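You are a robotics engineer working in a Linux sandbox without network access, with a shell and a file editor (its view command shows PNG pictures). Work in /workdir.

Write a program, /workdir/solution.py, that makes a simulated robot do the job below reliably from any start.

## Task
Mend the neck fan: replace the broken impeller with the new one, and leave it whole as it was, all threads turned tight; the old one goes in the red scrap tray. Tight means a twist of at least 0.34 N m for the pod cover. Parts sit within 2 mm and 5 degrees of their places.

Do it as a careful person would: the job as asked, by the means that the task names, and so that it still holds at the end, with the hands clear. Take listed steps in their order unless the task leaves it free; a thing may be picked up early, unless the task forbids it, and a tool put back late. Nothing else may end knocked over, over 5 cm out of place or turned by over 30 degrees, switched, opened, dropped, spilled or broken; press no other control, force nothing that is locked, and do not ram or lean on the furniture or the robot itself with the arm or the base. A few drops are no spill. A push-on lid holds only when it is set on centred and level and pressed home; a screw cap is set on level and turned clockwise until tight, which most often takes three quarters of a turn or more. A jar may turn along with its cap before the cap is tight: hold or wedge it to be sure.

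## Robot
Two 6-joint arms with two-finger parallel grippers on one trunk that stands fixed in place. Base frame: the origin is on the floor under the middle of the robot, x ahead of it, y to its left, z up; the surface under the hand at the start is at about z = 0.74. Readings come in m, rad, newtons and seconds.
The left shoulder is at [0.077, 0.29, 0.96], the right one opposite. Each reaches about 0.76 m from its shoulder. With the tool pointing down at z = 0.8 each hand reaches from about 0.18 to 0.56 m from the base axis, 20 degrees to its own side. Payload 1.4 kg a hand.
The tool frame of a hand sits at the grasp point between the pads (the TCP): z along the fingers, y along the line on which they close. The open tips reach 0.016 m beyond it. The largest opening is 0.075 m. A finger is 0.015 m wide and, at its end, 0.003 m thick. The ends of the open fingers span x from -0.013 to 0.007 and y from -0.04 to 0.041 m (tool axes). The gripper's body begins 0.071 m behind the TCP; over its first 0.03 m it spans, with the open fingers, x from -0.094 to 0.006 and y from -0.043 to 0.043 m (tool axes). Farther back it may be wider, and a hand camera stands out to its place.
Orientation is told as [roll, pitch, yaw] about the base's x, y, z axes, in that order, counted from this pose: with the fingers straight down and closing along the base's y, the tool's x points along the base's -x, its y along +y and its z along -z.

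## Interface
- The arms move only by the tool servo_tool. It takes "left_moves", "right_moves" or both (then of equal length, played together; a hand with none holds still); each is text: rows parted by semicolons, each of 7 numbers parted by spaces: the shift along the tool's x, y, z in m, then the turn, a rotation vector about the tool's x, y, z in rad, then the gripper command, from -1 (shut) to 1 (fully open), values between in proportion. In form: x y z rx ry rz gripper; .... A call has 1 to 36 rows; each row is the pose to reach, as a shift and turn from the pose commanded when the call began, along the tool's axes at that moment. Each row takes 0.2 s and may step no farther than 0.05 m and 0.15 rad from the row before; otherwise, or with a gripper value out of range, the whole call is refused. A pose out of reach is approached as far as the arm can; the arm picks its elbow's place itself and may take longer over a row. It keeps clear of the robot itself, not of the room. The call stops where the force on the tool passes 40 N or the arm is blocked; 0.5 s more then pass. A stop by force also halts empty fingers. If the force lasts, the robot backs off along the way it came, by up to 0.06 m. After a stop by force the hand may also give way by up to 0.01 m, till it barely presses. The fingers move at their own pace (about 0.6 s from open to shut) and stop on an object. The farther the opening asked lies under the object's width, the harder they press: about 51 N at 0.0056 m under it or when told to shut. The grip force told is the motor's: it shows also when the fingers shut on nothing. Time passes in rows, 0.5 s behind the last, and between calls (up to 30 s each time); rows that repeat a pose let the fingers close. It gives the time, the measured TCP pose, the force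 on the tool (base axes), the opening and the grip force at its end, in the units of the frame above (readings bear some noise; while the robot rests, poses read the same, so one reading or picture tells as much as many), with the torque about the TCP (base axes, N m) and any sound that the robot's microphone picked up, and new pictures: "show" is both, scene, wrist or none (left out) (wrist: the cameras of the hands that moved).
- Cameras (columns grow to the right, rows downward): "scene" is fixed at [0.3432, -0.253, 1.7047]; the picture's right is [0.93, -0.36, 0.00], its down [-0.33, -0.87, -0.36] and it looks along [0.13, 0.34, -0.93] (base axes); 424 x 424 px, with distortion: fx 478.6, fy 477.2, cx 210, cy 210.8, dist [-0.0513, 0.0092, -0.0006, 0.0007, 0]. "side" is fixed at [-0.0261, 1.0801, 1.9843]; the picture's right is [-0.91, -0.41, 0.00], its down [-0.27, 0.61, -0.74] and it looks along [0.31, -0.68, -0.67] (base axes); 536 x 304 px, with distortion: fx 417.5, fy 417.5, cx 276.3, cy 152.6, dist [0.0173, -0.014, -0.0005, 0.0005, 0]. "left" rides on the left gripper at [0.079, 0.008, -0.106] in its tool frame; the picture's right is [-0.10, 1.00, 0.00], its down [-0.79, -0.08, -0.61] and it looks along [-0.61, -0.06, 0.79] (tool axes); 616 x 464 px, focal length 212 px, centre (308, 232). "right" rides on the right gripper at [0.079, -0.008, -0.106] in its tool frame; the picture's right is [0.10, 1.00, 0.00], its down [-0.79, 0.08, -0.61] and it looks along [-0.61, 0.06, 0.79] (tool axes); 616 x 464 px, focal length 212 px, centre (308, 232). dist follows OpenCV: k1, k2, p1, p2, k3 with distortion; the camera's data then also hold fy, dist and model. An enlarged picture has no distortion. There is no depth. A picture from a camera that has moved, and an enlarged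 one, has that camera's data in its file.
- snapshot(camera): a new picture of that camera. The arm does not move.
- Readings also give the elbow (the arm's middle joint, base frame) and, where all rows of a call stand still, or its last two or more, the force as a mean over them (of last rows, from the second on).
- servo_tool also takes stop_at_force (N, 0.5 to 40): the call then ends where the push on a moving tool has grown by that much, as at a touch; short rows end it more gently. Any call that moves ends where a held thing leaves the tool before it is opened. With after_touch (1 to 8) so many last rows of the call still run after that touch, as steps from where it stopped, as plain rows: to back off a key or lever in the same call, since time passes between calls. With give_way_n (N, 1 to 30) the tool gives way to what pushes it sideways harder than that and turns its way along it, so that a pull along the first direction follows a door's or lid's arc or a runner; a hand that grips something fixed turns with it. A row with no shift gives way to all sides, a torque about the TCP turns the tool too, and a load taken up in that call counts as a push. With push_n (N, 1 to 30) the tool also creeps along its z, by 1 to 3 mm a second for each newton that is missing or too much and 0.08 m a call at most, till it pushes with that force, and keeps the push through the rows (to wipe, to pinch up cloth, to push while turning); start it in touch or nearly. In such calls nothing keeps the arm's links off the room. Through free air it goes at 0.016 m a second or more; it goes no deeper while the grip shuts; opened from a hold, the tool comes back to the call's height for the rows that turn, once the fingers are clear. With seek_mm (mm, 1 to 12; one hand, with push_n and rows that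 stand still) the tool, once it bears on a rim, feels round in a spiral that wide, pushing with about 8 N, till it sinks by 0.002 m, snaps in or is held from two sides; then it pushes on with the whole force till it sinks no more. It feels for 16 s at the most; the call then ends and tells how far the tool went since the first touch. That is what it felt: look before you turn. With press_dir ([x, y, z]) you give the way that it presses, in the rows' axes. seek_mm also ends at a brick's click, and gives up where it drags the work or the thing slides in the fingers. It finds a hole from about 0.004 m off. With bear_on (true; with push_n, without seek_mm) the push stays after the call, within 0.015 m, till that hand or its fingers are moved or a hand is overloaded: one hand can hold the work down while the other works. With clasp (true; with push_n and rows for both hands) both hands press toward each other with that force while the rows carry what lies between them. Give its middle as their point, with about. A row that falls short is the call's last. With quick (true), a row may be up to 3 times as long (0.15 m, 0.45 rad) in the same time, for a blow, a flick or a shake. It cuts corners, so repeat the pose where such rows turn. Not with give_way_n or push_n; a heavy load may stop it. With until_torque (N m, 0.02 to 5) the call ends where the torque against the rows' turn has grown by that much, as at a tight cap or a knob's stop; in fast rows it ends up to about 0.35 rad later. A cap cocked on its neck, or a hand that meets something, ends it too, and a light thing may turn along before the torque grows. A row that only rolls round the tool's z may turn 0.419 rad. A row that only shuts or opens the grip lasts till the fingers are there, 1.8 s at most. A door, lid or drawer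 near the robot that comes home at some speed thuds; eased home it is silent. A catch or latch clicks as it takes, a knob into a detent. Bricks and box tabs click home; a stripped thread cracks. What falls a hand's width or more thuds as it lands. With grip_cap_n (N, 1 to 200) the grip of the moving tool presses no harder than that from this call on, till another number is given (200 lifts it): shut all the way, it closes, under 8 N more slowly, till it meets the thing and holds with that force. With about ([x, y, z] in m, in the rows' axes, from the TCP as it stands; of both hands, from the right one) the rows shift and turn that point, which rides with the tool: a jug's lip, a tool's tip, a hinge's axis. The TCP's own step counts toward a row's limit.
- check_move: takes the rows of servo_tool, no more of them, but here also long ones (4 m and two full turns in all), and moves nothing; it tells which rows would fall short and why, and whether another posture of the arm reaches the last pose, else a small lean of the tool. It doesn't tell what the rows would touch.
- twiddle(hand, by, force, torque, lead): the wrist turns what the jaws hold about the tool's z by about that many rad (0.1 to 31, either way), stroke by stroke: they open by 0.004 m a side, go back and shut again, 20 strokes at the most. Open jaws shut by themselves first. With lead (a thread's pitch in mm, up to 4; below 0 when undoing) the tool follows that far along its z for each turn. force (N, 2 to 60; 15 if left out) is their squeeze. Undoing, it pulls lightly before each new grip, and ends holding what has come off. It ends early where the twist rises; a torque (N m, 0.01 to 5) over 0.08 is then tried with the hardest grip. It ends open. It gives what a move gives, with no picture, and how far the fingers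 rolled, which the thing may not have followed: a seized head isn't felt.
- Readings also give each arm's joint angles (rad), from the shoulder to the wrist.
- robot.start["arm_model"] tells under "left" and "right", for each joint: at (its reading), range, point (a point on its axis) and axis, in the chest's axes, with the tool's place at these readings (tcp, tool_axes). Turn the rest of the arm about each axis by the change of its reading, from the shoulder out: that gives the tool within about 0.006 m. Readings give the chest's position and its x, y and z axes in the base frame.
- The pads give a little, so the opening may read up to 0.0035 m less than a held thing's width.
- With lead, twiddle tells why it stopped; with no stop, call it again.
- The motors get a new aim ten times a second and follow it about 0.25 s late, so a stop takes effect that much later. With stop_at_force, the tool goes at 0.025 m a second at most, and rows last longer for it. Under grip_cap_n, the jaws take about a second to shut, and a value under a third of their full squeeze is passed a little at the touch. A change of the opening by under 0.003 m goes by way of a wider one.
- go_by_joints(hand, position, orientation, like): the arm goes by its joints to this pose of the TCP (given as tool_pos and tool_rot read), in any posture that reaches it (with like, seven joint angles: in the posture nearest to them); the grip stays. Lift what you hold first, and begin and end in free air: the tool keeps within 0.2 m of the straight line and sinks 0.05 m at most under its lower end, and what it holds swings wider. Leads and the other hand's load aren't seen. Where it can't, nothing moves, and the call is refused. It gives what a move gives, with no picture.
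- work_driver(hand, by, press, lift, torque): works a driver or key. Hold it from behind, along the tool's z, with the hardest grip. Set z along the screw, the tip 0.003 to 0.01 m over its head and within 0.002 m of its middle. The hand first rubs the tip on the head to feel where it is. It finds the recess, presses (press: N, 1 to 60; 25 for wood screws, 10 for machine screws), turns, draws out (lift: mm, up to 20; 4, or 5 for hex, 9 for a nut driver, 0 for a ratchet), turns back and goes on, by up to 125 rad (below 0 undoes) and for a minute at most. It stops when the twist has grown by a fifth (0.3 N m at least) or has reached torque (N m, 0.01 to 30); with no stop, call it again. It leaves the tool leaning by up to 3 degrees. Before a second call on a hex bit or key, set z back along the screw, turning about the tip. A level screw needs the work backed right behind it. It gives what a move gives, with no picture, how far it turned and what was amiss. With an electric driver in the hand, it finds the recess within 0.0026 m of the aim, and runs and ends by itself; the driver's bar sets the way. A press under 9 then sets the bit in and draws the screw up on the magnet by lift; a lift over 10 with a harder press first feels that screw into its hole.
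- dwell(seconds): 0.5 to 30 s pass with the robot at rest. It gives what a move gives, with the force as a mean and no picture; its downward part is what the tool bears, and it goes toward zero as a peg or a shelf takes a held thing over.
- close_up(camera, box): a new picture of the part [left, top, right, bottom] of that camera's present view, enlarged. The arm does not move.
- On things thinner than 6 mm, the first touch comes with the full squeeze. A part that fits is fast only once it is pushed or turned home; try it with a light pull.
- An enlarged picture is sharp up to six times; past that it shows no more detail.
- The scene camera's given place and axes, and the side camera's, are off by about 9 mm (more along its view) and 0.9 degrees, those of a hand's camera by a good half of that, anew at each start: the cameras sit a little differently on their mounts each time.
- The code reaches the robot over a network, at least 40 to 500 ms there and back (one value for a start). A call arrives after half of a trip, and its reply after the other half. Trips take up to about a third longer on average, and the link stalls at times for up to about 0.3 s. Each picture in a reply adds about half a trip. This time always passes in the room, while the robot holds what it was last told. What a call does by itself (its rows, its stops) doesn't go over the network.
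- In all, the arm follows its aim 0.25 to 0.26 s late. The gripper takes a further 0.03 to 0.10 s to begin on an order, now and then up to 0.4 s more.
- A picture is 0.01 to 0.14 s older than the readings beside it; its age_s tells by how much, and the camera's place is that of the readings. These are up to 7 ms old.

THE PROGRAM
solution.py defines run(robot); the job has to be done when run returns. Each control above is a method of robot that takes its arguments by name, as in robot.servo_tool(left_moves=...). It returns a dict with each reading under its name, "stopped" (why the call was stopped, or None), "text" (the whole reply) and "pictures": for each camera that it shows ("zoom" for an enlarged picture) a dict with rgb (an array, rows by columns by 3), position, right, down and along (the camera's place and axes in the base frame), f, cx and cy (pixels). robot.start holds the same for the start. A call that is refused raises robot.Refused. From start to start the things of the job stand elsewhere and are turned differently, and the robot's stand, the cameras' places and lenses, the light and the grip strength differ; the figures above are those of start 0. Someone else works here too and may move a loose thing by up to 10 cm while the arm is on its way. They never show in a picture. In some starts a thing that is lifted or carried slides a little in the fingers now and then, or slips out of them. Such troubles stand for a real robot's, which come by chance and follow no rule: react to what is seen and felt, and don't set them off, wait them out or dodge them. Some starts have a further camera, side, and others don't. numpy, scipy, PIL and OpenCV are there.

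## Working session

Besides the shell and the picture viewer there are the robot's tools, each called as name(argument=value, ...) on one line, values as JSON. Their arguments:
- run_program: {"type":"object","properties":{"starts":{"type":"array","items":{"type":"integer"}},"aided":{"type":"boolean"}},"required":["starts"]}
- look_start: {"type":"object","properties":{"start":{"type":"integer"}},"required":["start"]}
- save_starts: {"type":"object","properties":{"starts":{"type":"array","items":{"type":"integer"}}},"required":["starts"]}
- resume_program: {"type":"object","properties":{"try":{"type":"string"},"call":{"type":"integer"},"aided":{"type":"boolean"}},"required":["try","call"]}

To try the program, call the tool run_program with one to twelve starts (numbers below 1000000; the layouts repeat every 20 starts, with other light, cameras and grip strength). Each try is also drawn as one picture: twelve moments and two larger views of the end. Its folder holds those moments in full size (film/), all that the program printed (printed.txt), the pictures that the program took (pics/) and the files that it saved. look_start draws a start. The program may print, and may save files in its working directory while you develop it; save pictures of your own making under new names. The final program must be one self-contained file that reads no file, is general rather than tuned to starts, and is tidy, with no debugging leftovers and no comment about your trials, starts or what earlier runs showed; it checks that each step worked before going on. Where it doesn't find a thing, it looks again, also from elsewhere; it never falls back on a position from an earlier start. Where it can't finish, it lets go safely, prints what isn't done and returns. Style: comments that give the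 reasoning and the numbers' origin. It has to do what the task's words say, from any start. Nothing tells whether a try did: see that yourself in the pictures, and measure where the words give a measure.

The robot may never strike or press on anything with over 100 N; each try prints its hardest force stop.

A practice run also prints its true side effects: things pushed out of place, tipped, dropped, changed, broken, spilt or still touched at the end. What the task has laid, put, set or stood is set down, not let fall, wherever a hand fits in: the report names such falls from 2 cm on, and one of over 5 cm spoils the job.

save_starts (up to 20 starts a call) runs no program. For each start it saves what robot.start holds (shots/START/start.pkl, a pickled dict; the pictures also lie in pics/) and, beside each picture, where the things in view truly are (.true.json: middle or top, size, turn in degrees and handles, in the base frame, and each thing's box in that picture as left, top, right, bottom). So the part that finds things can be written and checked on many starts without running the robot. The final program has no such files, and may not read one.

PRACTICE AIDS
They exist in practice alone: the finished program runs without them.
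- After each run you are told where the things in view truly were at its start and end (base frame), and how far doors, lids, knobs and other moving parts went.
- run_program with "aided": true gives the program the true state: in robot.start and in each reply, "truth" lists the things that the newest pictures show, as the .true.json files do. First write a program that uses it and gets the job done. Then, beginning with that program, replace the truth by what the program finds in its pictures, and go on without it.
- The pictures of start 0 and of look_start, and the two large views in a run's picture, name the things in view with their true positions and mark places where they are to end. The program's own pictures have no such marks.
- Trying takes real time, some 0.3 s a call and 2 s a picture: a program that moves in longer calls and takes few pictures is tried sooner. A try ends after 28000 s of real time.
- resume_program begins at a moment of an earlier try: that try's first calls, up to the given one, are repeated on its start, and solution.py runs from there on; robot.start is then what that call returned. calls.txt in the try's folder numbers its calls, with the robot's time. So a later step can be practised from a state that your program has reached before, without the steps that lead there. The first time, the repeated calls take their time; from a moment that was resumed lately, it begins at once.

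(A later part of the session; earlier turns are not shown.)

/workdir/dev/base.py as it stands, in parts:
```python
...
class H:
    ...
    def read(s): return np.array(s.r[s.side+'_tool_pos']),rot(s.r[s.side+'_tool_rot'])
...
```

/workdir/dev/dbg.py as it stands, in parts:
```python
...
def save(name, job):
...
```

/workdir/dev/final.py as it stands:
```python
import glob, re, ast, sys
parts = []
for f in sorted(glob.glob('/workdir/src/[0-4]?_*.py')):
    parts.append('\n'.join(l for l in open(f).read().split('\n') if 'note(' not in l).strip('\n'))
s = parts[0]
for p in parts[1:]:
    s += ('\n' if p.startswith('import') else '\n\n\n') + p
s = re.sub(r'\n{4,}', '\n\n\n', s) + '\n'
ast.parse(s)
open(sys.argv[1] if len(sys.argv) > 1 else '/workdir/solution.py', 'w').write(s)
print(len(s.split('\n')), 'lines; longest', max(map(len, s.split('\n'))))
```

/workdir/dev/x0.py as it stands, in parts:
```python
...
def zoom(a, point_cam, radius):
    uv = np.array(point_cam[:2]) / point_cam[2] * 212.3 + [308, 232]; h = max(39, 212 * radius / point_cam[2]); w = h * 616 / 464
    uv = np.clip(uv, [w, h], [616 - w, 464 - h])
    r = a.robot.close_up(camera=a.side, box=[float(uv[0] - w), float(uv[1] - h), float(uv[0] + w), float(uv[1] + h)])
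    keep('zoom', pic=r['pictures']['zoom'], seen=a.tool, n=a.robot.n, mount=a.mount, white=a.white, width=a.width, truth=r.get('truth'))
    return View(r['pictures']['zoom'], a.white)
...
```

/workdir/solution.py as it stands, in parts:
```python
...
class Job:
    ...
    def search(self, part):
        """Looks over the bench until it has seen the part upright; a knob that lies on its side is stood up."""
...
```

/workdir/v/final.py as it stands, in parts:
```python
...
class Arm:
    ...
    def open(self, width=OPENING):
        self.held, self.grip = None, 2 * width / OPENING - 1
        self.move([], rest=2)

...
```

run_program(starts=[1022,1023,1024,1025,1026,1027,1028,1029,1030,1031])

```text
start 1022: the program ran to its end; ended at 453 s after 249 calls; force stops 0; side effects: none; picture: runs/053_start1022/film.png
truly, at the start (base frame, m): new impeller middle [0.416, -0.053, 0.752], turned -107.0 degrees; pod cover middle [0.455, 0.023, 0.78], turned -90.0 degrees; broken impeller middle [0.455, 0.023, 0.768], turned -90.0 degrees; red scrap tray top [0.563, -0.17, 0.744], turned -73.0 degrees; pink fan box middle [0.385, -0.326, 0.778], turned -91.0 degrees; neck fan body middle [0.522, 0.085, 0.769], turned -90.0 degrees; purple fan box middle [0.385, -0.412, 0.778], turned -90.0 degrees; red scrap tray middle [0.563, -0.17, 0.755], turned -73.0 degrees
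truly, at the end (base frame, m): new impeller middle [0.454, 0.023, 0.768], turned -102.0 degrees; retaining knob middle [0.454, 0.023, 0.778], turned -78.0 degrees; pod cover middle [0.454, 0.023, 0.78], turned -9.0 degrees; broken impeller middle [0.559, -0.172, 0.756], turned -115.0 degrees; red scrap tray top [0.563, -0.17, 0.744], turned -73.0 degrees; pink fan box middle [0.385, -0.326, 0.778], turned -91.0 degrees; purple fan box middle [0.385, -0.412, 0.778], turned -90.0 degrees; white lead box middle [0.398, -0.491, 0.76], turned -89.0 degrees; blue cell middle [0.453, 0.473, 0.754], turned -90.0 degrees; strap eye middle [0.356, 0.585, 0.749], turned -90.0 degrees; scent pad middle [0.503, 0.405, 0.745], turned -90.0 degrees; key board middle [0.453, 0.562, 0.758], turned -90.0 degrees; shipping label middle [0.568, -0.44, 0.815], turned -90.0 degrees; scent cap middle [0.568, 0.405, 0.745], turned -90.0 degrees; fan carton left bottom flap middle [0.35, -0.65, 0.749], turned to 0.0 degrees (shut 90.0, open 0.0); small rotor middle [0.568, 0.49, 0.751], turned -90.0 degrees
truly, parts that move: fan carton left bottom flap turns from 90 (shut) to 0 (open) degrees: 0 at the start, 0 to 0 on the way, 0 at the end; fan carton front bottom flap turns from 90 (shut) to 0 (open) degrees: 0 at the start, 0 to 0 on the way, 0 at the end; fan carton left wall turns from 90 (shut) to 0 (open) degrees: 2 at the start, 2 to 2 on the way, 2 at the end

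start 1023: the program ran to its end; ended at 418 s after 220 calls; force stops 0; side effects: none; picture: runs/053_start1023/film.png
truly, at the start (base frame, m): new impeller middle [0.367, 0.03, 0.752], turned -85.0 degrees; pod cover middle [0.455, 0.123, 0.78], turned -90.0 degrees; broken impeller middle [0.455, 0.123, 0.768], turned -90.0 degrees; red scrap tray top [0.543, 0.0, 0.744], turned 16.0 degrees; pink fan box middle [0.385, -0.226, 0.778], turned -91.0 degrees; neck fan body middle [0.522, 0.185, 0.769], turned -90.0 degrees; purple fan box middle [0.385, -0.312, 0.778], turned -90.0 degrees; red scrap tray middle [0.543, 0.0, 0.755], turned 16.0 degrees; scent pad middle [0.503, 0.505, 0.745], turned -90.0 degrees; white lead box middle [0.398, -0.391, 0.76], turned -89.0 degrees; yellow key middle [0.363, 0.575, 0.745], turned -90.0 degrees; blue cell middle [0.453, 0.573, 0.754], turned -90.0 degrees; shipping label middle [0.568, -0.34, 0.815], turned -90.0 degrees; scent cap middle [0.568, 0.505, 0.745], turned -90.0 degrees; white key middle [0.363, 0.63, 0.745], turned -90.0 degrees
truly, at the end (base frame, m): new impeller middle [0.454, 0.123, 0.768], turned -70.0 degrees; retaining knob middle [0.454, 0.123, 0.778], turned -86.0 degrees; pod cover middle [0.454, 0.123, 0.78], turned 46.0 degrees; broken impeller middle [0.546, -0.001, 0.756], turned -98.0 degrees; red scrap tray top [0.543, 0.0, 0.744], turned 16.0 degrees; purple fan box middle [0.385, -0.312, 0.778], turned -90.0 degrees; white lead box middle [0.398, -0.391, 0.76], turned -89.0 degrees; pink fan box middle [0.385, -0.226, 0.778], turned -91.0 degrees; fan carton left bottom flap middle [0.351, -0.55, 0.749], turned to 0.0 degrees (shut 90.0, open 0.0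); fan carton front bottom flap middle [0.347, -0.57, 0.742], turned to 0.0 degrees (shut 90.0, open 0.0); fan carton left wall middle [0.448, -0.55, 0.749], turned to 2.0 degrees (shut 90.0, open 0.0); shipping label middle [0.568, -0.34, 0.815], turned -90.0 degrees; fan carton middle [0.448, -0.57, 0.742], turned -90.0 degrees; blue cell middle [0.453, 0.573, 0.754], turned -90.0 degrees; scent pad middle [0.503, 0.505, 0.745], turned -90.0 degrees; neck fan body middle [0.522, 0.183, 0.769], turned -92.0 degrees
truly, parts that move: fan carton left bottom flap turns from 90 (shut) to 0 (open) degrees: 0 at the start, 0 to 0 on the way, 0 at the end; fan carton front bottom flap turns from 90 (shut) to 0 (open) degrees: 0 at the start, 0 to 0 on the way, 0 at the end; fan carton left wall turns from 90 (shut) to 0 (open) degrees: 2 at the start, 2 to 2 on the way, 2 at the end; fan carton left top flap turns from 90 (shut) to 0 (open) degrees: 0 at the start, 0 to 0 on the way, 0 at the end; fan carton front top flap turns from 90 (shut) to 0 (open) degrees: 0 at the start, 0 to 0 on the way, 0 at the end

start 1024: the program ran to its end; ended at 371 s after 242 calls; force stops 0; side effects: none; picture: runs/053_start1024/film.png
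truly, at the start (base frame, m): new impeller middle [0.328, -0.103, 0.752], turned -34.0 degrees; pod cover middle [0.455, 0.023, 0.78], turned -90.0 degrees; broken impeller middle [0.455, 0.023, 0.768], turned -90.0 degrees; red scrap tray top [0.512, -0.112, 0.744], turned 105.0 degrees; pink fan box middle [0.385, -0.326, 0.778], turned -91.0 degrees; neck fan body middle [0.522, 0.085, 0.769], turned -90.0 degrees; red scrap tray middle [0.512, -0.112, 0.755], turned 105.0 degrees; purple fan box middle [0.385, -0.412, 0.778], turned -90.0 degrees; white lead box middle [0.398, -0.491, 0.76], turned -89.0 degrees; shipping label middle [0.568, -0.44, 0.815], turned -90.0 degrees; scent pad middle [0.503, 0.405, 0.745], turned -90.0 degrees; yellow key middle [0.363, 0.475, 0.745], turned -90.0 degrees
truly, at the end (base frame, m): new impeller middle [0.454, 0.023, 0.768], turned -17.0 degrees; retaining knob middle [0.454, 0.023, 0.778], turned -77.0 degrees; pod cover middle [0.454, 0.023, 0.78], turned 32.0 degrees; broken impeller middle [0.515, -0.113, 0.756], turned -106.0 degrees; red scrap tray top [0.512, -0.112, 0.744], turned 105.0 degrees; pink fan box middle [0.385, -0.326, 0.778], turned -91.0 degrees; purple fan box middle [0.385, -0.412, 0.778], turned -90.0 degrees; white lead box middle [0.398, -0.491, 0.76], turned -89.0 degrees; scent pad middle [0.503, 0.405, 0.745], turned -90.0 degrees; shipping label middle [0.568, -0.44, 0.815], turned -90.0 degrees; scent cap middle [0.568, 0.405, 0.745], turned -90.0 degrees; small rotor middle [0.568, 0.49, 0.751], turned -90.0 degrees; fan carton left bottom flap middle [0.35, -0.65, 0.749], turned to 0.0 degrees (shut 90.0, open 0.0); label feeder middle [0.594, -0.44, 0.777], turned -90.0 degrees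; red scrap tray middle [0.512, -0.112, 0.755], turned 105.0 degrees; fan carton front bottom flap middle [0.347, -0.67, 0.742], turned to 0.0 degrees (shut 90.0, open 0.0)
truly, parts that move: fan carton left bottom flap turns from 90 (shut) to 0 (open) degrees: 0 at the start, 0 to 0 on the way, 0 at the end; fan carton front bottom flap turns from 90 (shut) to 0 (open) degrees: 0 at the start, 0 to 0 on the way, 0 at the end; fan carton left wall turns from 90 (shut) to 0 (open) degrees: 2 at the start, 2 to 2 on the way, 2 at the end

start 1025: the program ran to its end; ended at 400 s after 224 calls; force stops 0; side effects: none; picture: runs/053_start1025/film.png
truly, at the start (base frame, m): new impeller middle [0.319, -0.065, 0.752], turned -59.0 degrees; pod cover middle [0.455, -0.027, 0.78], turned -90.0 degrees; broken impeller middle [0.455, -0.027, 0.768], turned -90.0 degrees; red scrap tray top [0.538, -0.173, 0.744], turned 30.0 degrees; pink fan box middle [0.385, -0.376, 0.778], turned -91.0 degrees; red scrap tray middle [0.538, -0.173, 0.755], turned 30.0 degrees; neck fan body middle [0.522, 0.035, 0.769], turned -90.0 degrees; purple fan box middle [0.385, -0.462, 0.778], turned -90.0 degrees
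truly, at the end (base frame, m): new impeller middle [0.454, -0.027, 0.768], turned -66.0 degrees; retaining knob middle [0.454, -0.027, 0.778], turned -91.0 degrees; pod cover middle [0.454, -0.027, 0.78], turned 18.0 degrees; broken impeller middle [0.539, -0.174, 0.756], turned -110.0 degrees; red scrap tray top [0.538, -0.173, 0.744], turned 30.0 degrees; pink fan box middle [0.385, -0.376, 0.778], turned -91.0 degrees; purple fan box middle [0.385, -0.462, 0.778], turned -90.0 degrees; blue cell middle [0.453, 0.423, 0.754], turned -90.0 degrees; white lead box middle [0.398, -0.541, 0.76], turned -89.0 degrees; key board middle [0.453, 0.512, 0.758], turned -90.0 degrees; scent pad middle [0.503, 0.355, 0.745], turned -90.0 degrees; shipping label middle [0.568, -0.49, 0.815], turned -90.0 degrees; scent cap middle [0.568, 0.355, 0.745], turned -90.0 degrees; small rotor middle [0.568, 0.44, 0.751], turned -90.0 degrees; red scrap tray middle [0.538, -0.173, 0.755], turned 30.0 degrees; round motor middle [0.568, 0.525, 0.754], turned -90.0 degrees
truly, parts that move: fan carton left bottom flap turns from 90 (shut) to 0 (open) degrees: 0 at the start, 0 to 0 on the way, 0 at the end; fan carton front bottom flap turns from 90 (shut) to 0 (open) degrees: 0 at the start, 0 to 0 on the way, 0 at the end; fan carton left wall turns from 90 (shut) to 0 (open) degrees: 2 at the start, 2 to 2 on the way, 2 at the end

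start 1026: the program ran to its end; ended at 361 s after 225 calls; force stops 0; side effects: none; picture: runs/053_start1026/film.png
truly, at the start (base frame, m): new impeller middle [0.386, 0.012, 0.752], turned 174.0 degrees; pod cover middle [0.455, 0.073, 0.78], turned -90.0 degrees; broken impeller middle [0.455, 0.073, 0.768], turned -90.0 degrees; red scrap tray top [0.583, -0.076, 0.744], turned -70.0 degrees; pink fan box middle [0.385, -0.276, 0.778], turned -91.0 degrees; neck fan body middle [0.522, 0.135, 0.769], turned -90.0 degrees; purple fan box middle [0.385, -0.362, 0.778], turned -90.0 degrees; red scrap tray middle [0.583, -0.076, 0.755], turned -70.0 degrees
truly, at the end (base frame, m): new impeller middle [0.454, 0.073, 0.768], turned -177.0 degrees; retaining knob middle [0.454, 0.073, 0.778], turned -61.0 degrees; pod cover middle [0.454, 0.073, 0.78], turned 14.0 degrees; broken impeller middle [0.584, -0.079, 0.756], turned -109.0 degrees; red scrap tray top [0.583, -0.076, 0.744], turned -70.0 degrees; purple fan box middle [0.385, -0.362, 0.778], turned -90.0 degrees; pink fan box middle [0.385, -0.276, 0.778], turned -91.0 degrees; white lead box middle [0.398, -0.441, 0.76], turned -89.0 degrees; fan carton left bottom flap middle [0.35, -0.6, 0.749], turned to 0.0 degrees (shut 90.0, open 0.0); blue cell middle [0.453, 0.523, 0.754], turned -90.0 degrees; fan carton front bottom flap middle [0.347, -0.62, 0.742], turned to 0.0 degrees (shut 90.0, open 0.0); shipping label middle [0.568, -0.39, 0.815], turned -90.0 degrees; scent pad middle [0.503, 0.455, 0.745], turned -90.0 degrees; fan carton left wall middle [0.448, -0.6, 0.749], turned to 2.0 degrees (shut 90.0, open 0.0); strap eye middle [0.356, 0.635, 0.749],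 turned -90.0 degrees; fan carton middle [0.448, -0.62, 0.742], turned -90.0 degrees
truly, parts that move: fan carton left bottom flap turns from 90 (shut) to 0 (open) degrees: 0 at the start, 0 to 0 on the way, 0 at the end; fan carton front bottom flap turns from 90 (shut) to 0 (open) degrees: 0 at the start, 0 to 0 on the way, 0 at the end; fan carton left wall turns from 90 (shut) to 0 (open) degrees: 2 at the start, 2 to 2 on the way, 2 at the end; fan carton left top flap turns from 90 (shut) to 0 (open) degrees: 0 at the start, 0 to 0 on the way, 0 at the end; fan carton front top flap turns from 90 (shut) to 0 (open) degrees: 0 at the start, 0 to 0 on the way, 0 at the end

start 1027: the program ran to its end; ended at 380 s after 244 calls; force stops 0; side effects: none; picture: runs/053_start1027/film.png
truly, at the start (base frame, m): new impeller middle [0.428, 0.1, 0.752], turned -150.0 degrees; pod cover middle [0.505, 0.023, 0.78], turned -90.0 degrees; broken impeller middle [0.505, 0.023, 0.768], turned -90.0 degrees; red scrap tray top [0.539, -0.163, 0.744], turned -120.0 degrees; pink fan box middle [0.435, -0.326, 0.778], turned -91.0 degrees; red scrap tray middle [0.539, -0.163, 0.755], turned -120.0 degrees; neck fan body middle [0.572, 0.085, 0.769], turned -90.0 degrees; purple fan box middle [0.435, -0.412, 0.778], turned -90.0 degrees; yellow key middle [0.413, 0.475, 0.745], turned -90.0 degrees; scent pad middle [0.553, 0.405, 0.745], turned -90.0 degrees; white lead box middle [0.448, -0.491, 0.76], turned -89.0 degrees; blue cell middle [0.503, 0.473, 0.754], turned -90.0 degrees
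truly, at the end (base frame, m): new impeller middle [0.504, 0.023, 0.769], turned -146.0 degrees; retaining knob middle [0.504, 0.023, 0.778], turned -83.0 degrees; pod cover middle [0.504, 0.023, 0.781], turned 15.0 degrees; broken impeller middle [0.537, -0.165, 0.756], turned -109.0 degrees; red scrap tray top [0.539, -0.163, 0.744], turned -120.0 degrees; pink fan box middle [0.435, -0.326, 0.778], turned -91.0 degrees; purple fan box middle [0.435, -0.412, 0.778], turned -90.0 degrees; white lead box middle [0.448, -0.491, 0.76], turned -89.0 degrees; blue cell middle [0.503, 0.473, 0.754], turned -90.0 degrees; scent pad middle [0.553, 0.405, 0.745], turned -90.0 degrees; key board middle [0.503, 0.562, 0.758], turned -90.0 degrees; fan carton left bottom flap middle [0.4, -0.65, 0.749], turned to 0.0 degrees (shut 90.0, open 0.0); shipping label middle [0.618, -0.44, 0.815], turned -90.0 degrees; red scrap tray middle [0.539, -0.163, 0.755], turned -120.0 degrees; fan carton front bottom flap middle [0.397, -0.67, 0.742], turned to 0.0 degrees (shut 90.0, open 0.0); scent cap middle [0.618, 0.405, 0.745], turned -90.0 degrees
truly, parts that move: fan carton left bottom flap turns from 90 (shut) to 0 (open) degrees: 0 at the start, 0 to 0 on the way, 0 at the end; fan carton front bottom flap turns from 90 (shut) to 0 (open) degrees: 0 at the start, 0 to 0 on the way, 0 at the end; fan carton left wall turns from 90 (shut) to 0 (open) degrees: 2 at the start, 2 to 2 on the way, 2 at the end

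start 1028: the program ran to its end; ended at 367 s after 246 calls; force stops 0; side effects: none; picture: runs/053_start1028/film.png
truly, at the start (base frame, m): new impeller middle [0.379, 0.002, 0.752], turned 75.0 degrees; pod cover middle [0.405, 0.123, 0.78], turned -90.0 degrees; broken impeller middle [0.405, 0.123, 0.768], turned -90.0 degrees; red scrap tray top [0.508, -0.022, 0.744], turned -98.0 degrees; pink fan box middle [0.335, -0.226, 0.778], turned -91.0 degrees; neck fan body middle [0.472, 0.185, 0.769], turned -90.0 degrees; purple fan box middle [0.335, -0.312, 0.778], turned -90.0 degrees; red scrap tray middle [0.508, -0.022, 0.755], turned -98.0 degrees; scent pad middle [0.453, 0.505, 0.745], turned -90.0 degrees; white lead box middle [0.348, -0.391, 0.76], turned -89.0 degrees; shipping label middle [0.518, -0.34, 0.815], turned -90.0 degrees; scent cap middle [0.518, 0.505, 0.745], turned -90.0 degrees; yellow key middle [0.313, 0.575, 0.745], turned -90.0 degrees; blue cell middle [0.403, 0.573, 0.754], turned -90.0 degrees; label feeder middle [0.544, -0.34, 0.777], turned -90.0 degrees
truly, at the end (base frame, m): new impeller middle [0.404, 0.123, 0.768], turned 93.0 degrees; retaining knob middle [0.404, 0.123, 0.778], turned -88.0 degrees; pod cover middle [0.404, 0.123, 0.78], turned 15.0 degrees; broken impeller middle [0.51, -0.022, 0.756], turned -107.0 degrees; red scrap tray top [0.508, -0.022, 0.744], turned -98.0 degrees; purple fan box middle [0.335, -0.312, 0.778], turned -90.0 degrees; white lead box middle [0.348, -0.391, 0.76], turned -89.0 degrees; pink fan box middle [0.335, -0.226, 0.778], turned -91.0 degrees; fan carton left bottom flap middle [0.301, -0.55, 0.749], turned to 0.0 degrees (shut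 90.0, open 0.0); shipping label middle [0.518, -0.34, 0.815], turned -90.0 degrees; fan carton front bottom flap middle [0.297, -0.57, 0.742], turned to 0.0 degrees (shut 90.0, open 0.0); fan carton left wall middle [0.398, -0.55, 0.749], turned to 2.0 degrees (shut 90.0, open 0.0); fan carton middle [0.398, -0.57, 0.742], turned -90.0 degrees; scent pad middle [0.453, 0.505, 0.745], turned -90.0 degrees; label feeder middle [0.544, -0.34, 0.777], turned -90.0 degrees; blue cell middle [0.403, 0.573, 0.754], turned -90.0 degrees
truly, parts that move: fan carton left bottom flap turns from 90 (shut) to 0 (open) degrees: 0 at the start, 0 to 0 on the way, 0 at the end; fan carton front bottom flap turns from 90 (shut) to 0 (open) degrees: 0 at the start, 0 to 0 on the way, 0 at the end; fan carton left wall turns from 90 (shut) to 0 (open) degrees: 2 at the start, 2 to 2 on the way, 2 at the end; fan carton left top flap turns from 90 (shut) to 0 (open) degrees: 0 at the start, 0 to 0 on the way, 0 at the end; fan carton front top flap turns from 90 (shut) to 0 (open) degrees: 0 at the start, 0 to 0 on the way, 0 at the end

start 1029: the program ran to its end; ended at 428 s after 232 calls; force stops 0; side effects: none; picture: runs/053_start1029/film.png
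truly, at the start (base frame, m): new impeller middle [0.331, 0.001, 0.752], turned 114.0 degrees; pod cover middle [0.455, 0.023, 0.78], turned -90.0 degrees; broken impeller middle [0.455, 0.023, 0.768], turned -90.0 degrees; red scrap tray top [0.477, -0.114, 0.744], turned 90.0 degrees; pink fan box middle [0.385, -0.326, 0.778], turned -91.0 degrees; red scrap tray middle [0.477, -0.114, 0.755], turned 90.0 degrees; purple fan box middle [0.385, -0.412, 0.778], turned -90.0 degrees; neck fan body middle [0.522, 0.085, 0.769], turned -90.0 degrees; white lead box middle [0.398, -0.491, 0.76], turned -89.0 degrees; shipping label middle [0.568, -0.44, 0.815], turned -90.0 degrees
truly, at the end (base frame, m): new impeller middle [0.454, 0.023, 0.768], turned 118.0 degrees; retaining knob middle [0.454, 0.023, 0.778], turned -80.0 degrees; pod cover middle [0.454, 0.023, 0.78], turned -1.0 degrees; broken impeller middle [0.477, -0.118, 0.756], turned -105.0 degrees; red scrap tray top [0.477, -0.114, 0.744], turned 90.0 degrees; purple fan box middle [0.385, -0.412, 0.778], turned -90.0 degrees; pink fan box middle [0.385, -0.326, 0.778], turned -91.0 degrees; white lead box middle [0.398, -0.491, 0.76], turned -89.0 degrees; blue cell middle [0.453, 0.473, 0.754], turned -90.0 degrees; scent pad middle [0.503, 0.405, 0.745], turned -90.0 degrees; shipping label middle [0.568, -0.44, 0.815], turned -90.0 degrees; key board middle [0.453, 0.562, 0.758], turned -90.0 degrees; fan carton left bottom flap middle [0.35, -0.65, 0.749], turned to 0.0 degrees (shut 90.0, open 0.0); fan carton front bottom flap middle [0.347, -0.67, 0.742], turned to 0.0 degrees (shut 90.0, open 0.0); scent cap middle [0.568, 0.405, 0.745], turned -90.0 degrees; label feeder middle [0.594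, -0.44, 0.777], turned -90.0 degrees
truly, parts that move: fan carton left bottom flap turns from 90 (shut) to 0 (open) degrees: 0 at the start, 0 to 0 on the way, 0 at the end; fan carton front bottom flap turns from 90 (shut) to 0 (open) degrees: 0 at the start, 0 to 0 on the way, 0 at the end; fan carton left wall turns from 90 (shut) to 0 (open) degrees: 2 at the start, 2 to 2 on the way, 2 at the end; fan carton left top flap turns from 90 (shut) to 0 (open) degrees: 0 at the start, 0 to 0 on the way, 0 at the end

start 1030: the program ran to its end; ended at 363 s after 225 calls; force stops 0; side effects: none; picture: runs/053_start1030/film.png
truly, at the start (base frame, m): new impeller middle [0.379, -0.089, 0.752], turned 108.0 degrees; pod cover middle [0.505, -0.077, 0.78], turned -90.0 degrees; broken impeller middle [0.505, -0.077, 0.768], turned -90.0 degrees; red scrap tray top [0.47, -0.266, 0.744], turned 98.0 degrees; red scrap tray middle [0.47, -0.266, 0.755], turned 98.0 degrees; pink fan box middle [0.435, -0.426, 0.778], turned -91.0 degrees; neck fan body middle [0.572, -0.015, 0.769], turned -90.0 degrees; yellow key middle [0.413, 0.375, 0.745], turned -90.0 degrees; purple fan box middle [0.435, -0.512, 0.778], turned -90.0 degrees; scent pad middle [0.553, 0.305, 0.745], turned -90.0 degrees; blue cell middle [0.503, 0.373, 0.754], turned -90.0 degrees; white key middle [0.413, 0.43, 0.745], turned -90.0 degrees; scent cap middle [0.618, 0.305, 0.745], turned -90.0 degrees
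truly, at the end (base frame, m): new impeller middle [0.504, -0.077, 0.768], turned 100.0 degrees; retaining knob middle [0.504, -0.077, 0.778], turned -92.0 degrees; pod cover middle [0.504, -0.077, 0.78], turned 17.0 degrees; broken impeller middle [0.469, -0.265, 0.756], turned -113.0 degrees; red scrap tray top [0.47, -0.266, 0.744], turned 98.0 degrees; pink fan box middle [0.435, -0.426, 0.778], turned -91.0 degrees; yellow key middle [0.413, 0.375, 0.745], turned -90.0 degrees; white key middle [0.413, 0.43, 0.745], turned -90.0 degrees; strap eye middle [0.406, 0.485, 0.749], turned -90.0 degrees; purple fan box middle [0.435, -0.512, 0.778], turned -90.0 degrees; red scrap tray middle [0.47, -0.266, 0.755], turned 98.0 degrees; blue cell middle [0.503, 0.373, 0.754], turned -90.0 degrees; key board middle [0.503, 0.462, 0.758], turned -90.0 degrees; white lead box middle [0.448, -0.591, 0.76], turned -89.0 degrees; scent pad middle [0.553, 0.305, 0.745], turned -90.0 degrees; small rotor middle [0.618, 0.39, 0.751], turned -90.0 degrees

start 1031: the program ran to its end; ended at 372 s after 222 calls; force stops 0; side effects: none; picture: runs/053_start1031/film.png
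truly, at the start (base frame, m): new impeller middle [0.377, -0.065, 0.752], turned 140.0 degrees; pod cover middle [0.455, 0.073, 0.78], turned -90.0 degrees; broken impeller middle [0.455, 0.073, 0.768], turned -90.0 degrees; red scrap tray top [0.557, -0.091, 0.744], turned -123.0 degrees; neck fan body middle [0.522, 0.135, 0.769], turned -90.0 degrees; pink fan box middle [0.385, -0.276, 0.778], turned -91.0 degrees; purple fan box middle [0.385, -0.362, 0.778], turned -90.0 degrees; scent pad middle [0.503, 0.455, 0.745], turned -90.0 degrees; yellow key middle [0.363, 0.525, 0.745], turned -90.0 degrees; red scrap tray middle [0.557, -0.091, 0.755], turned -123.0 degrees; blue cell middle [0.453, 0.523, 0.754], turned -90.0 degrees; scent cap middle [0.568, 0.455, 0.745], turned -90.0 degrees; white key middle [0.363, 0.58, 0.745], turned -90.0 degrees
truly, at the end (base frame, m): new impeller middle [0.454, 0.073, 0.768], turned 158.0 degrees; retaining knob middle [0.454, 0.073, 0.778], turned -87.0 degrees; pod cover middle [0.454, 0.073, 0.78], turned 15.0 degrees; broken impeller middle [0.558, -0.092, 0.756], turned -109.0 degrees; red scrap tray top [0.557, -0.091, 0.744], turned -123.0 degrees; purple fan box middle [0.385, -0.362, 0.778], turned -90.0 degrees; pink fan box middle [0.385, -0.276, 0.778], turned -91.0 degrees; white lead box middle [0.398, -0.441, 0.76], turned -89.0 degrees; fan carton left bottom flap middle [0.35, -0.6, 0.749], turned to 0.0 degrees (shut 90.0, open 0.0); blue cell middle [0.453, 0.523, 0.754], turned -90.0 degrees; shipping label middle [0.568, -0.39, 0.815], turned -90.0 degrees; scent pad middle [0.503, 0.455, 0.745], turned -90.0 degrees; fan carton front bottom flap middle [0.347, -0.62, 0.742], turned to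 0.0 degrees (shut 90.0, open 0.0); fan carton left wall middle [0.448, -0.6, 0.749], turned to 2.0 degrees (shut 90.0, open 0.0); fan carton middle [0.448, -0.62, 0.742], turned -90.0 degrees; label feeder middle [0.594, -0.39, 0.777], turned -90.0 degrees
truly, parts that move: fan carton left bottom flap turns from 90 (shut) to 0 (open) degrees: 0 at the start, 0 to 0 on the way, 0 at the end; fan carton front bottom flap turns from 90 (shut) to 0 (open) degrees: 0 at the start, 0 to 0 on the way, 0 at the end; fan carton left wall turns from 90 (shut) to 0 (open) degrees: 2 at the start, 2 to 2 on the way, 2 at the end; fan carton left top flap turns from 90 (shut) to 0 (open) degrees: 0 at the start, 0 to 0 on the way, 0 at the end
```

```bash
cd /workdir && cp solution.py v/final.py; for s in 1022 1023 1024 1025 1026 1027 1028 1029 1030 1031; do echo "$s printed: [$(cat runs/053_start$s/printed.txt | tr '\n' ';')]"; done; tail -34 runs/053_start1027/calls.txt | awk '{d=$2-p; p=$2; printf "%s:%s(%.1f) ", $1,substr($4,1,3),d} END{print ""}'; ls runs/053_start1027/pics | tail -12; ls runs/053_start1027/film
python3 - <<'EOF'
from PIL import Image
import glob
fs=sorted(glob.glob('/workdir/runs/053_start1027/pics/*zoom.png'))[-1:]+sorted(glob.glob('/workdir/runs/053_start1030/pics/*zoom.png'))[-1:]
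print(fs)
ims=[Image.open(f).convert('RGB') for f in fs]
W=sum(i.width for i in ims);H=max(i.height for i in ims)
o=Image.new('RGB',(W,H));x=0
for i in ims:o.paste(i,(x,0));x+=i.width
o.save('/workdir/v/end_1027.png')
EOF
```

```text
1022 printed: []
1023 printed: []
1024 printed: []
1025 printed: []
1026 printed: []
1027 printed: []
1028 printed: []
1029 printed: []
1030 printed: []
1031 printed: []
211:ser(331.1) 212:ser(1.3) 213:ser(1.4) 214:ser(1.2) 215:ser(1.3) 216:ser(1.2) 217:ser(1.3) 218:ser(1.0) 219:ser(1.1) 220:ser(1.0) 221:ser(1.1) 222:ser(2.0) 223:ser(3.3) 224:clo(0.1) 225:ser(1.4) 226:ser(2.1) 227:ser(1.0) 228:ser(1.1) 229:ser(1.0) 230:ser(1.1) 231:ser(1.0) 232:ser(1.1) 233:ser(1.0) 234:ser(1.1) 235:ser(1.0) 236:ser(1.1) 237:ser(1.0) 238:ser(1.3) 239:ser(2.0) 240:clo(0.1) 241:ser(5.3) 242:ser(3.7) 243:sna(0.1) 244:ser(4.0) 
238_zoom.json
238_zoom.png
240_zoom.json
240_zoom.png
242_zoom.json
242_zoom.png
259_zoom.json
259_zoom.png
276_zoom.json
276_zoom.png
280_right.json
280_right.png
00_0s.png
01_20s.png
02_39s.png
03_64s.png
04_86s.png
05_111s.png
06_137s.png
07_179s.png
08_212s.png
09_267s.png
10_316s.png
11_380s.png
['/workdir/runs/053_start1027/pics/276_zoom.png', '/workdir/runs/053_start1030/pics/260_zoom.png']
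```

View /workdir/v/end_1027.png

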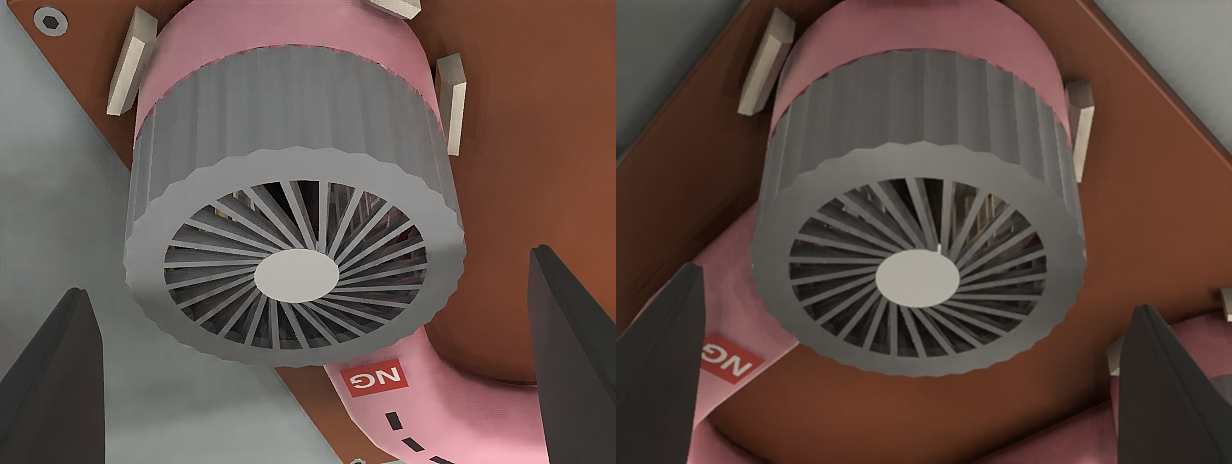

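```bash
cd /workdir && cmp solution.py runs/053_start1031/solution.py && cmp solution.py runs/048_start1012/solution.py && echo "final == tested"; grep -n "^import\|^from" solution.py; python3 - <<'EOF'
import ast,tokenize,io,re
src=open('/workdir/solution.py').read()
texts=[(t.start[0],t.string) for t in tokenize.generate_tokens(io.StringIO(src).readline) if t.type==tokenize.COMMENT]
tree=ast.parse(src)
for n in ast.walk(tree):
    if isinstance(n,(ast.FunctionDef,ast.ClassDef,ast.Module)) and ast.get_docstring(n):
        texts.append((getattr(n,'lineno',0),ast.get_docstring(n)))
for l,t in sorted(texts):
    if re.search(r'\b(trial|runs?|tested?|practice|earlier|layouts?|starts?|seed|sim|tuned|observed|showed)\b',t,re.I):
        print(l,t.replace('\n',' ')[:170])
names={n.name for n in ast.walk(tree) if isinstance(n,ast.FunctionDef)}
used={n.id for n in ast.walk(tree) if isinstance(n,ast.Name)}|{n.attr for n in ast.walk(tree) if isinstance(n,ast.Attribute)}
print('unused functions:',sorted(x for x in names-used if not x.startswith('__')))
EOF
cat runs/048_*/printed.txt runs/053_*/printed.txt
```

```text
final == tested
14:from itertools import product
16:import cv2
17:import numpy as np
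18:from scipy import ndimage
19:from scipy.spatial.transform import Rotation
75 Poses along the straight way from start (left out) to end.
233 Moves a model until its outlines lie on the edges of a picture.  place(x) is the model's pose in the camera for the unknowns x, which start at 0 and have the covariance g
368 # An edge that runs another way counts against the mark, so mere texture scores nothing.
375 Fits a thing's pose, from a guess that is good to span along two of its axes.  Its rims lie so close together that one may pass for another, so the best six starts are al
877 # The twist reads up to 0.14 N m while the thread runs and up to 0.5 N m over its last 30 degrees; then the thread
1072 The cells that this view shows bare, or that it hides and an earlier one showed bare.
1651 Whether a step works at one of four tries; each of them starts with free hands.
unused functions: ['run']
Mishap: the knob could not be gripped
```

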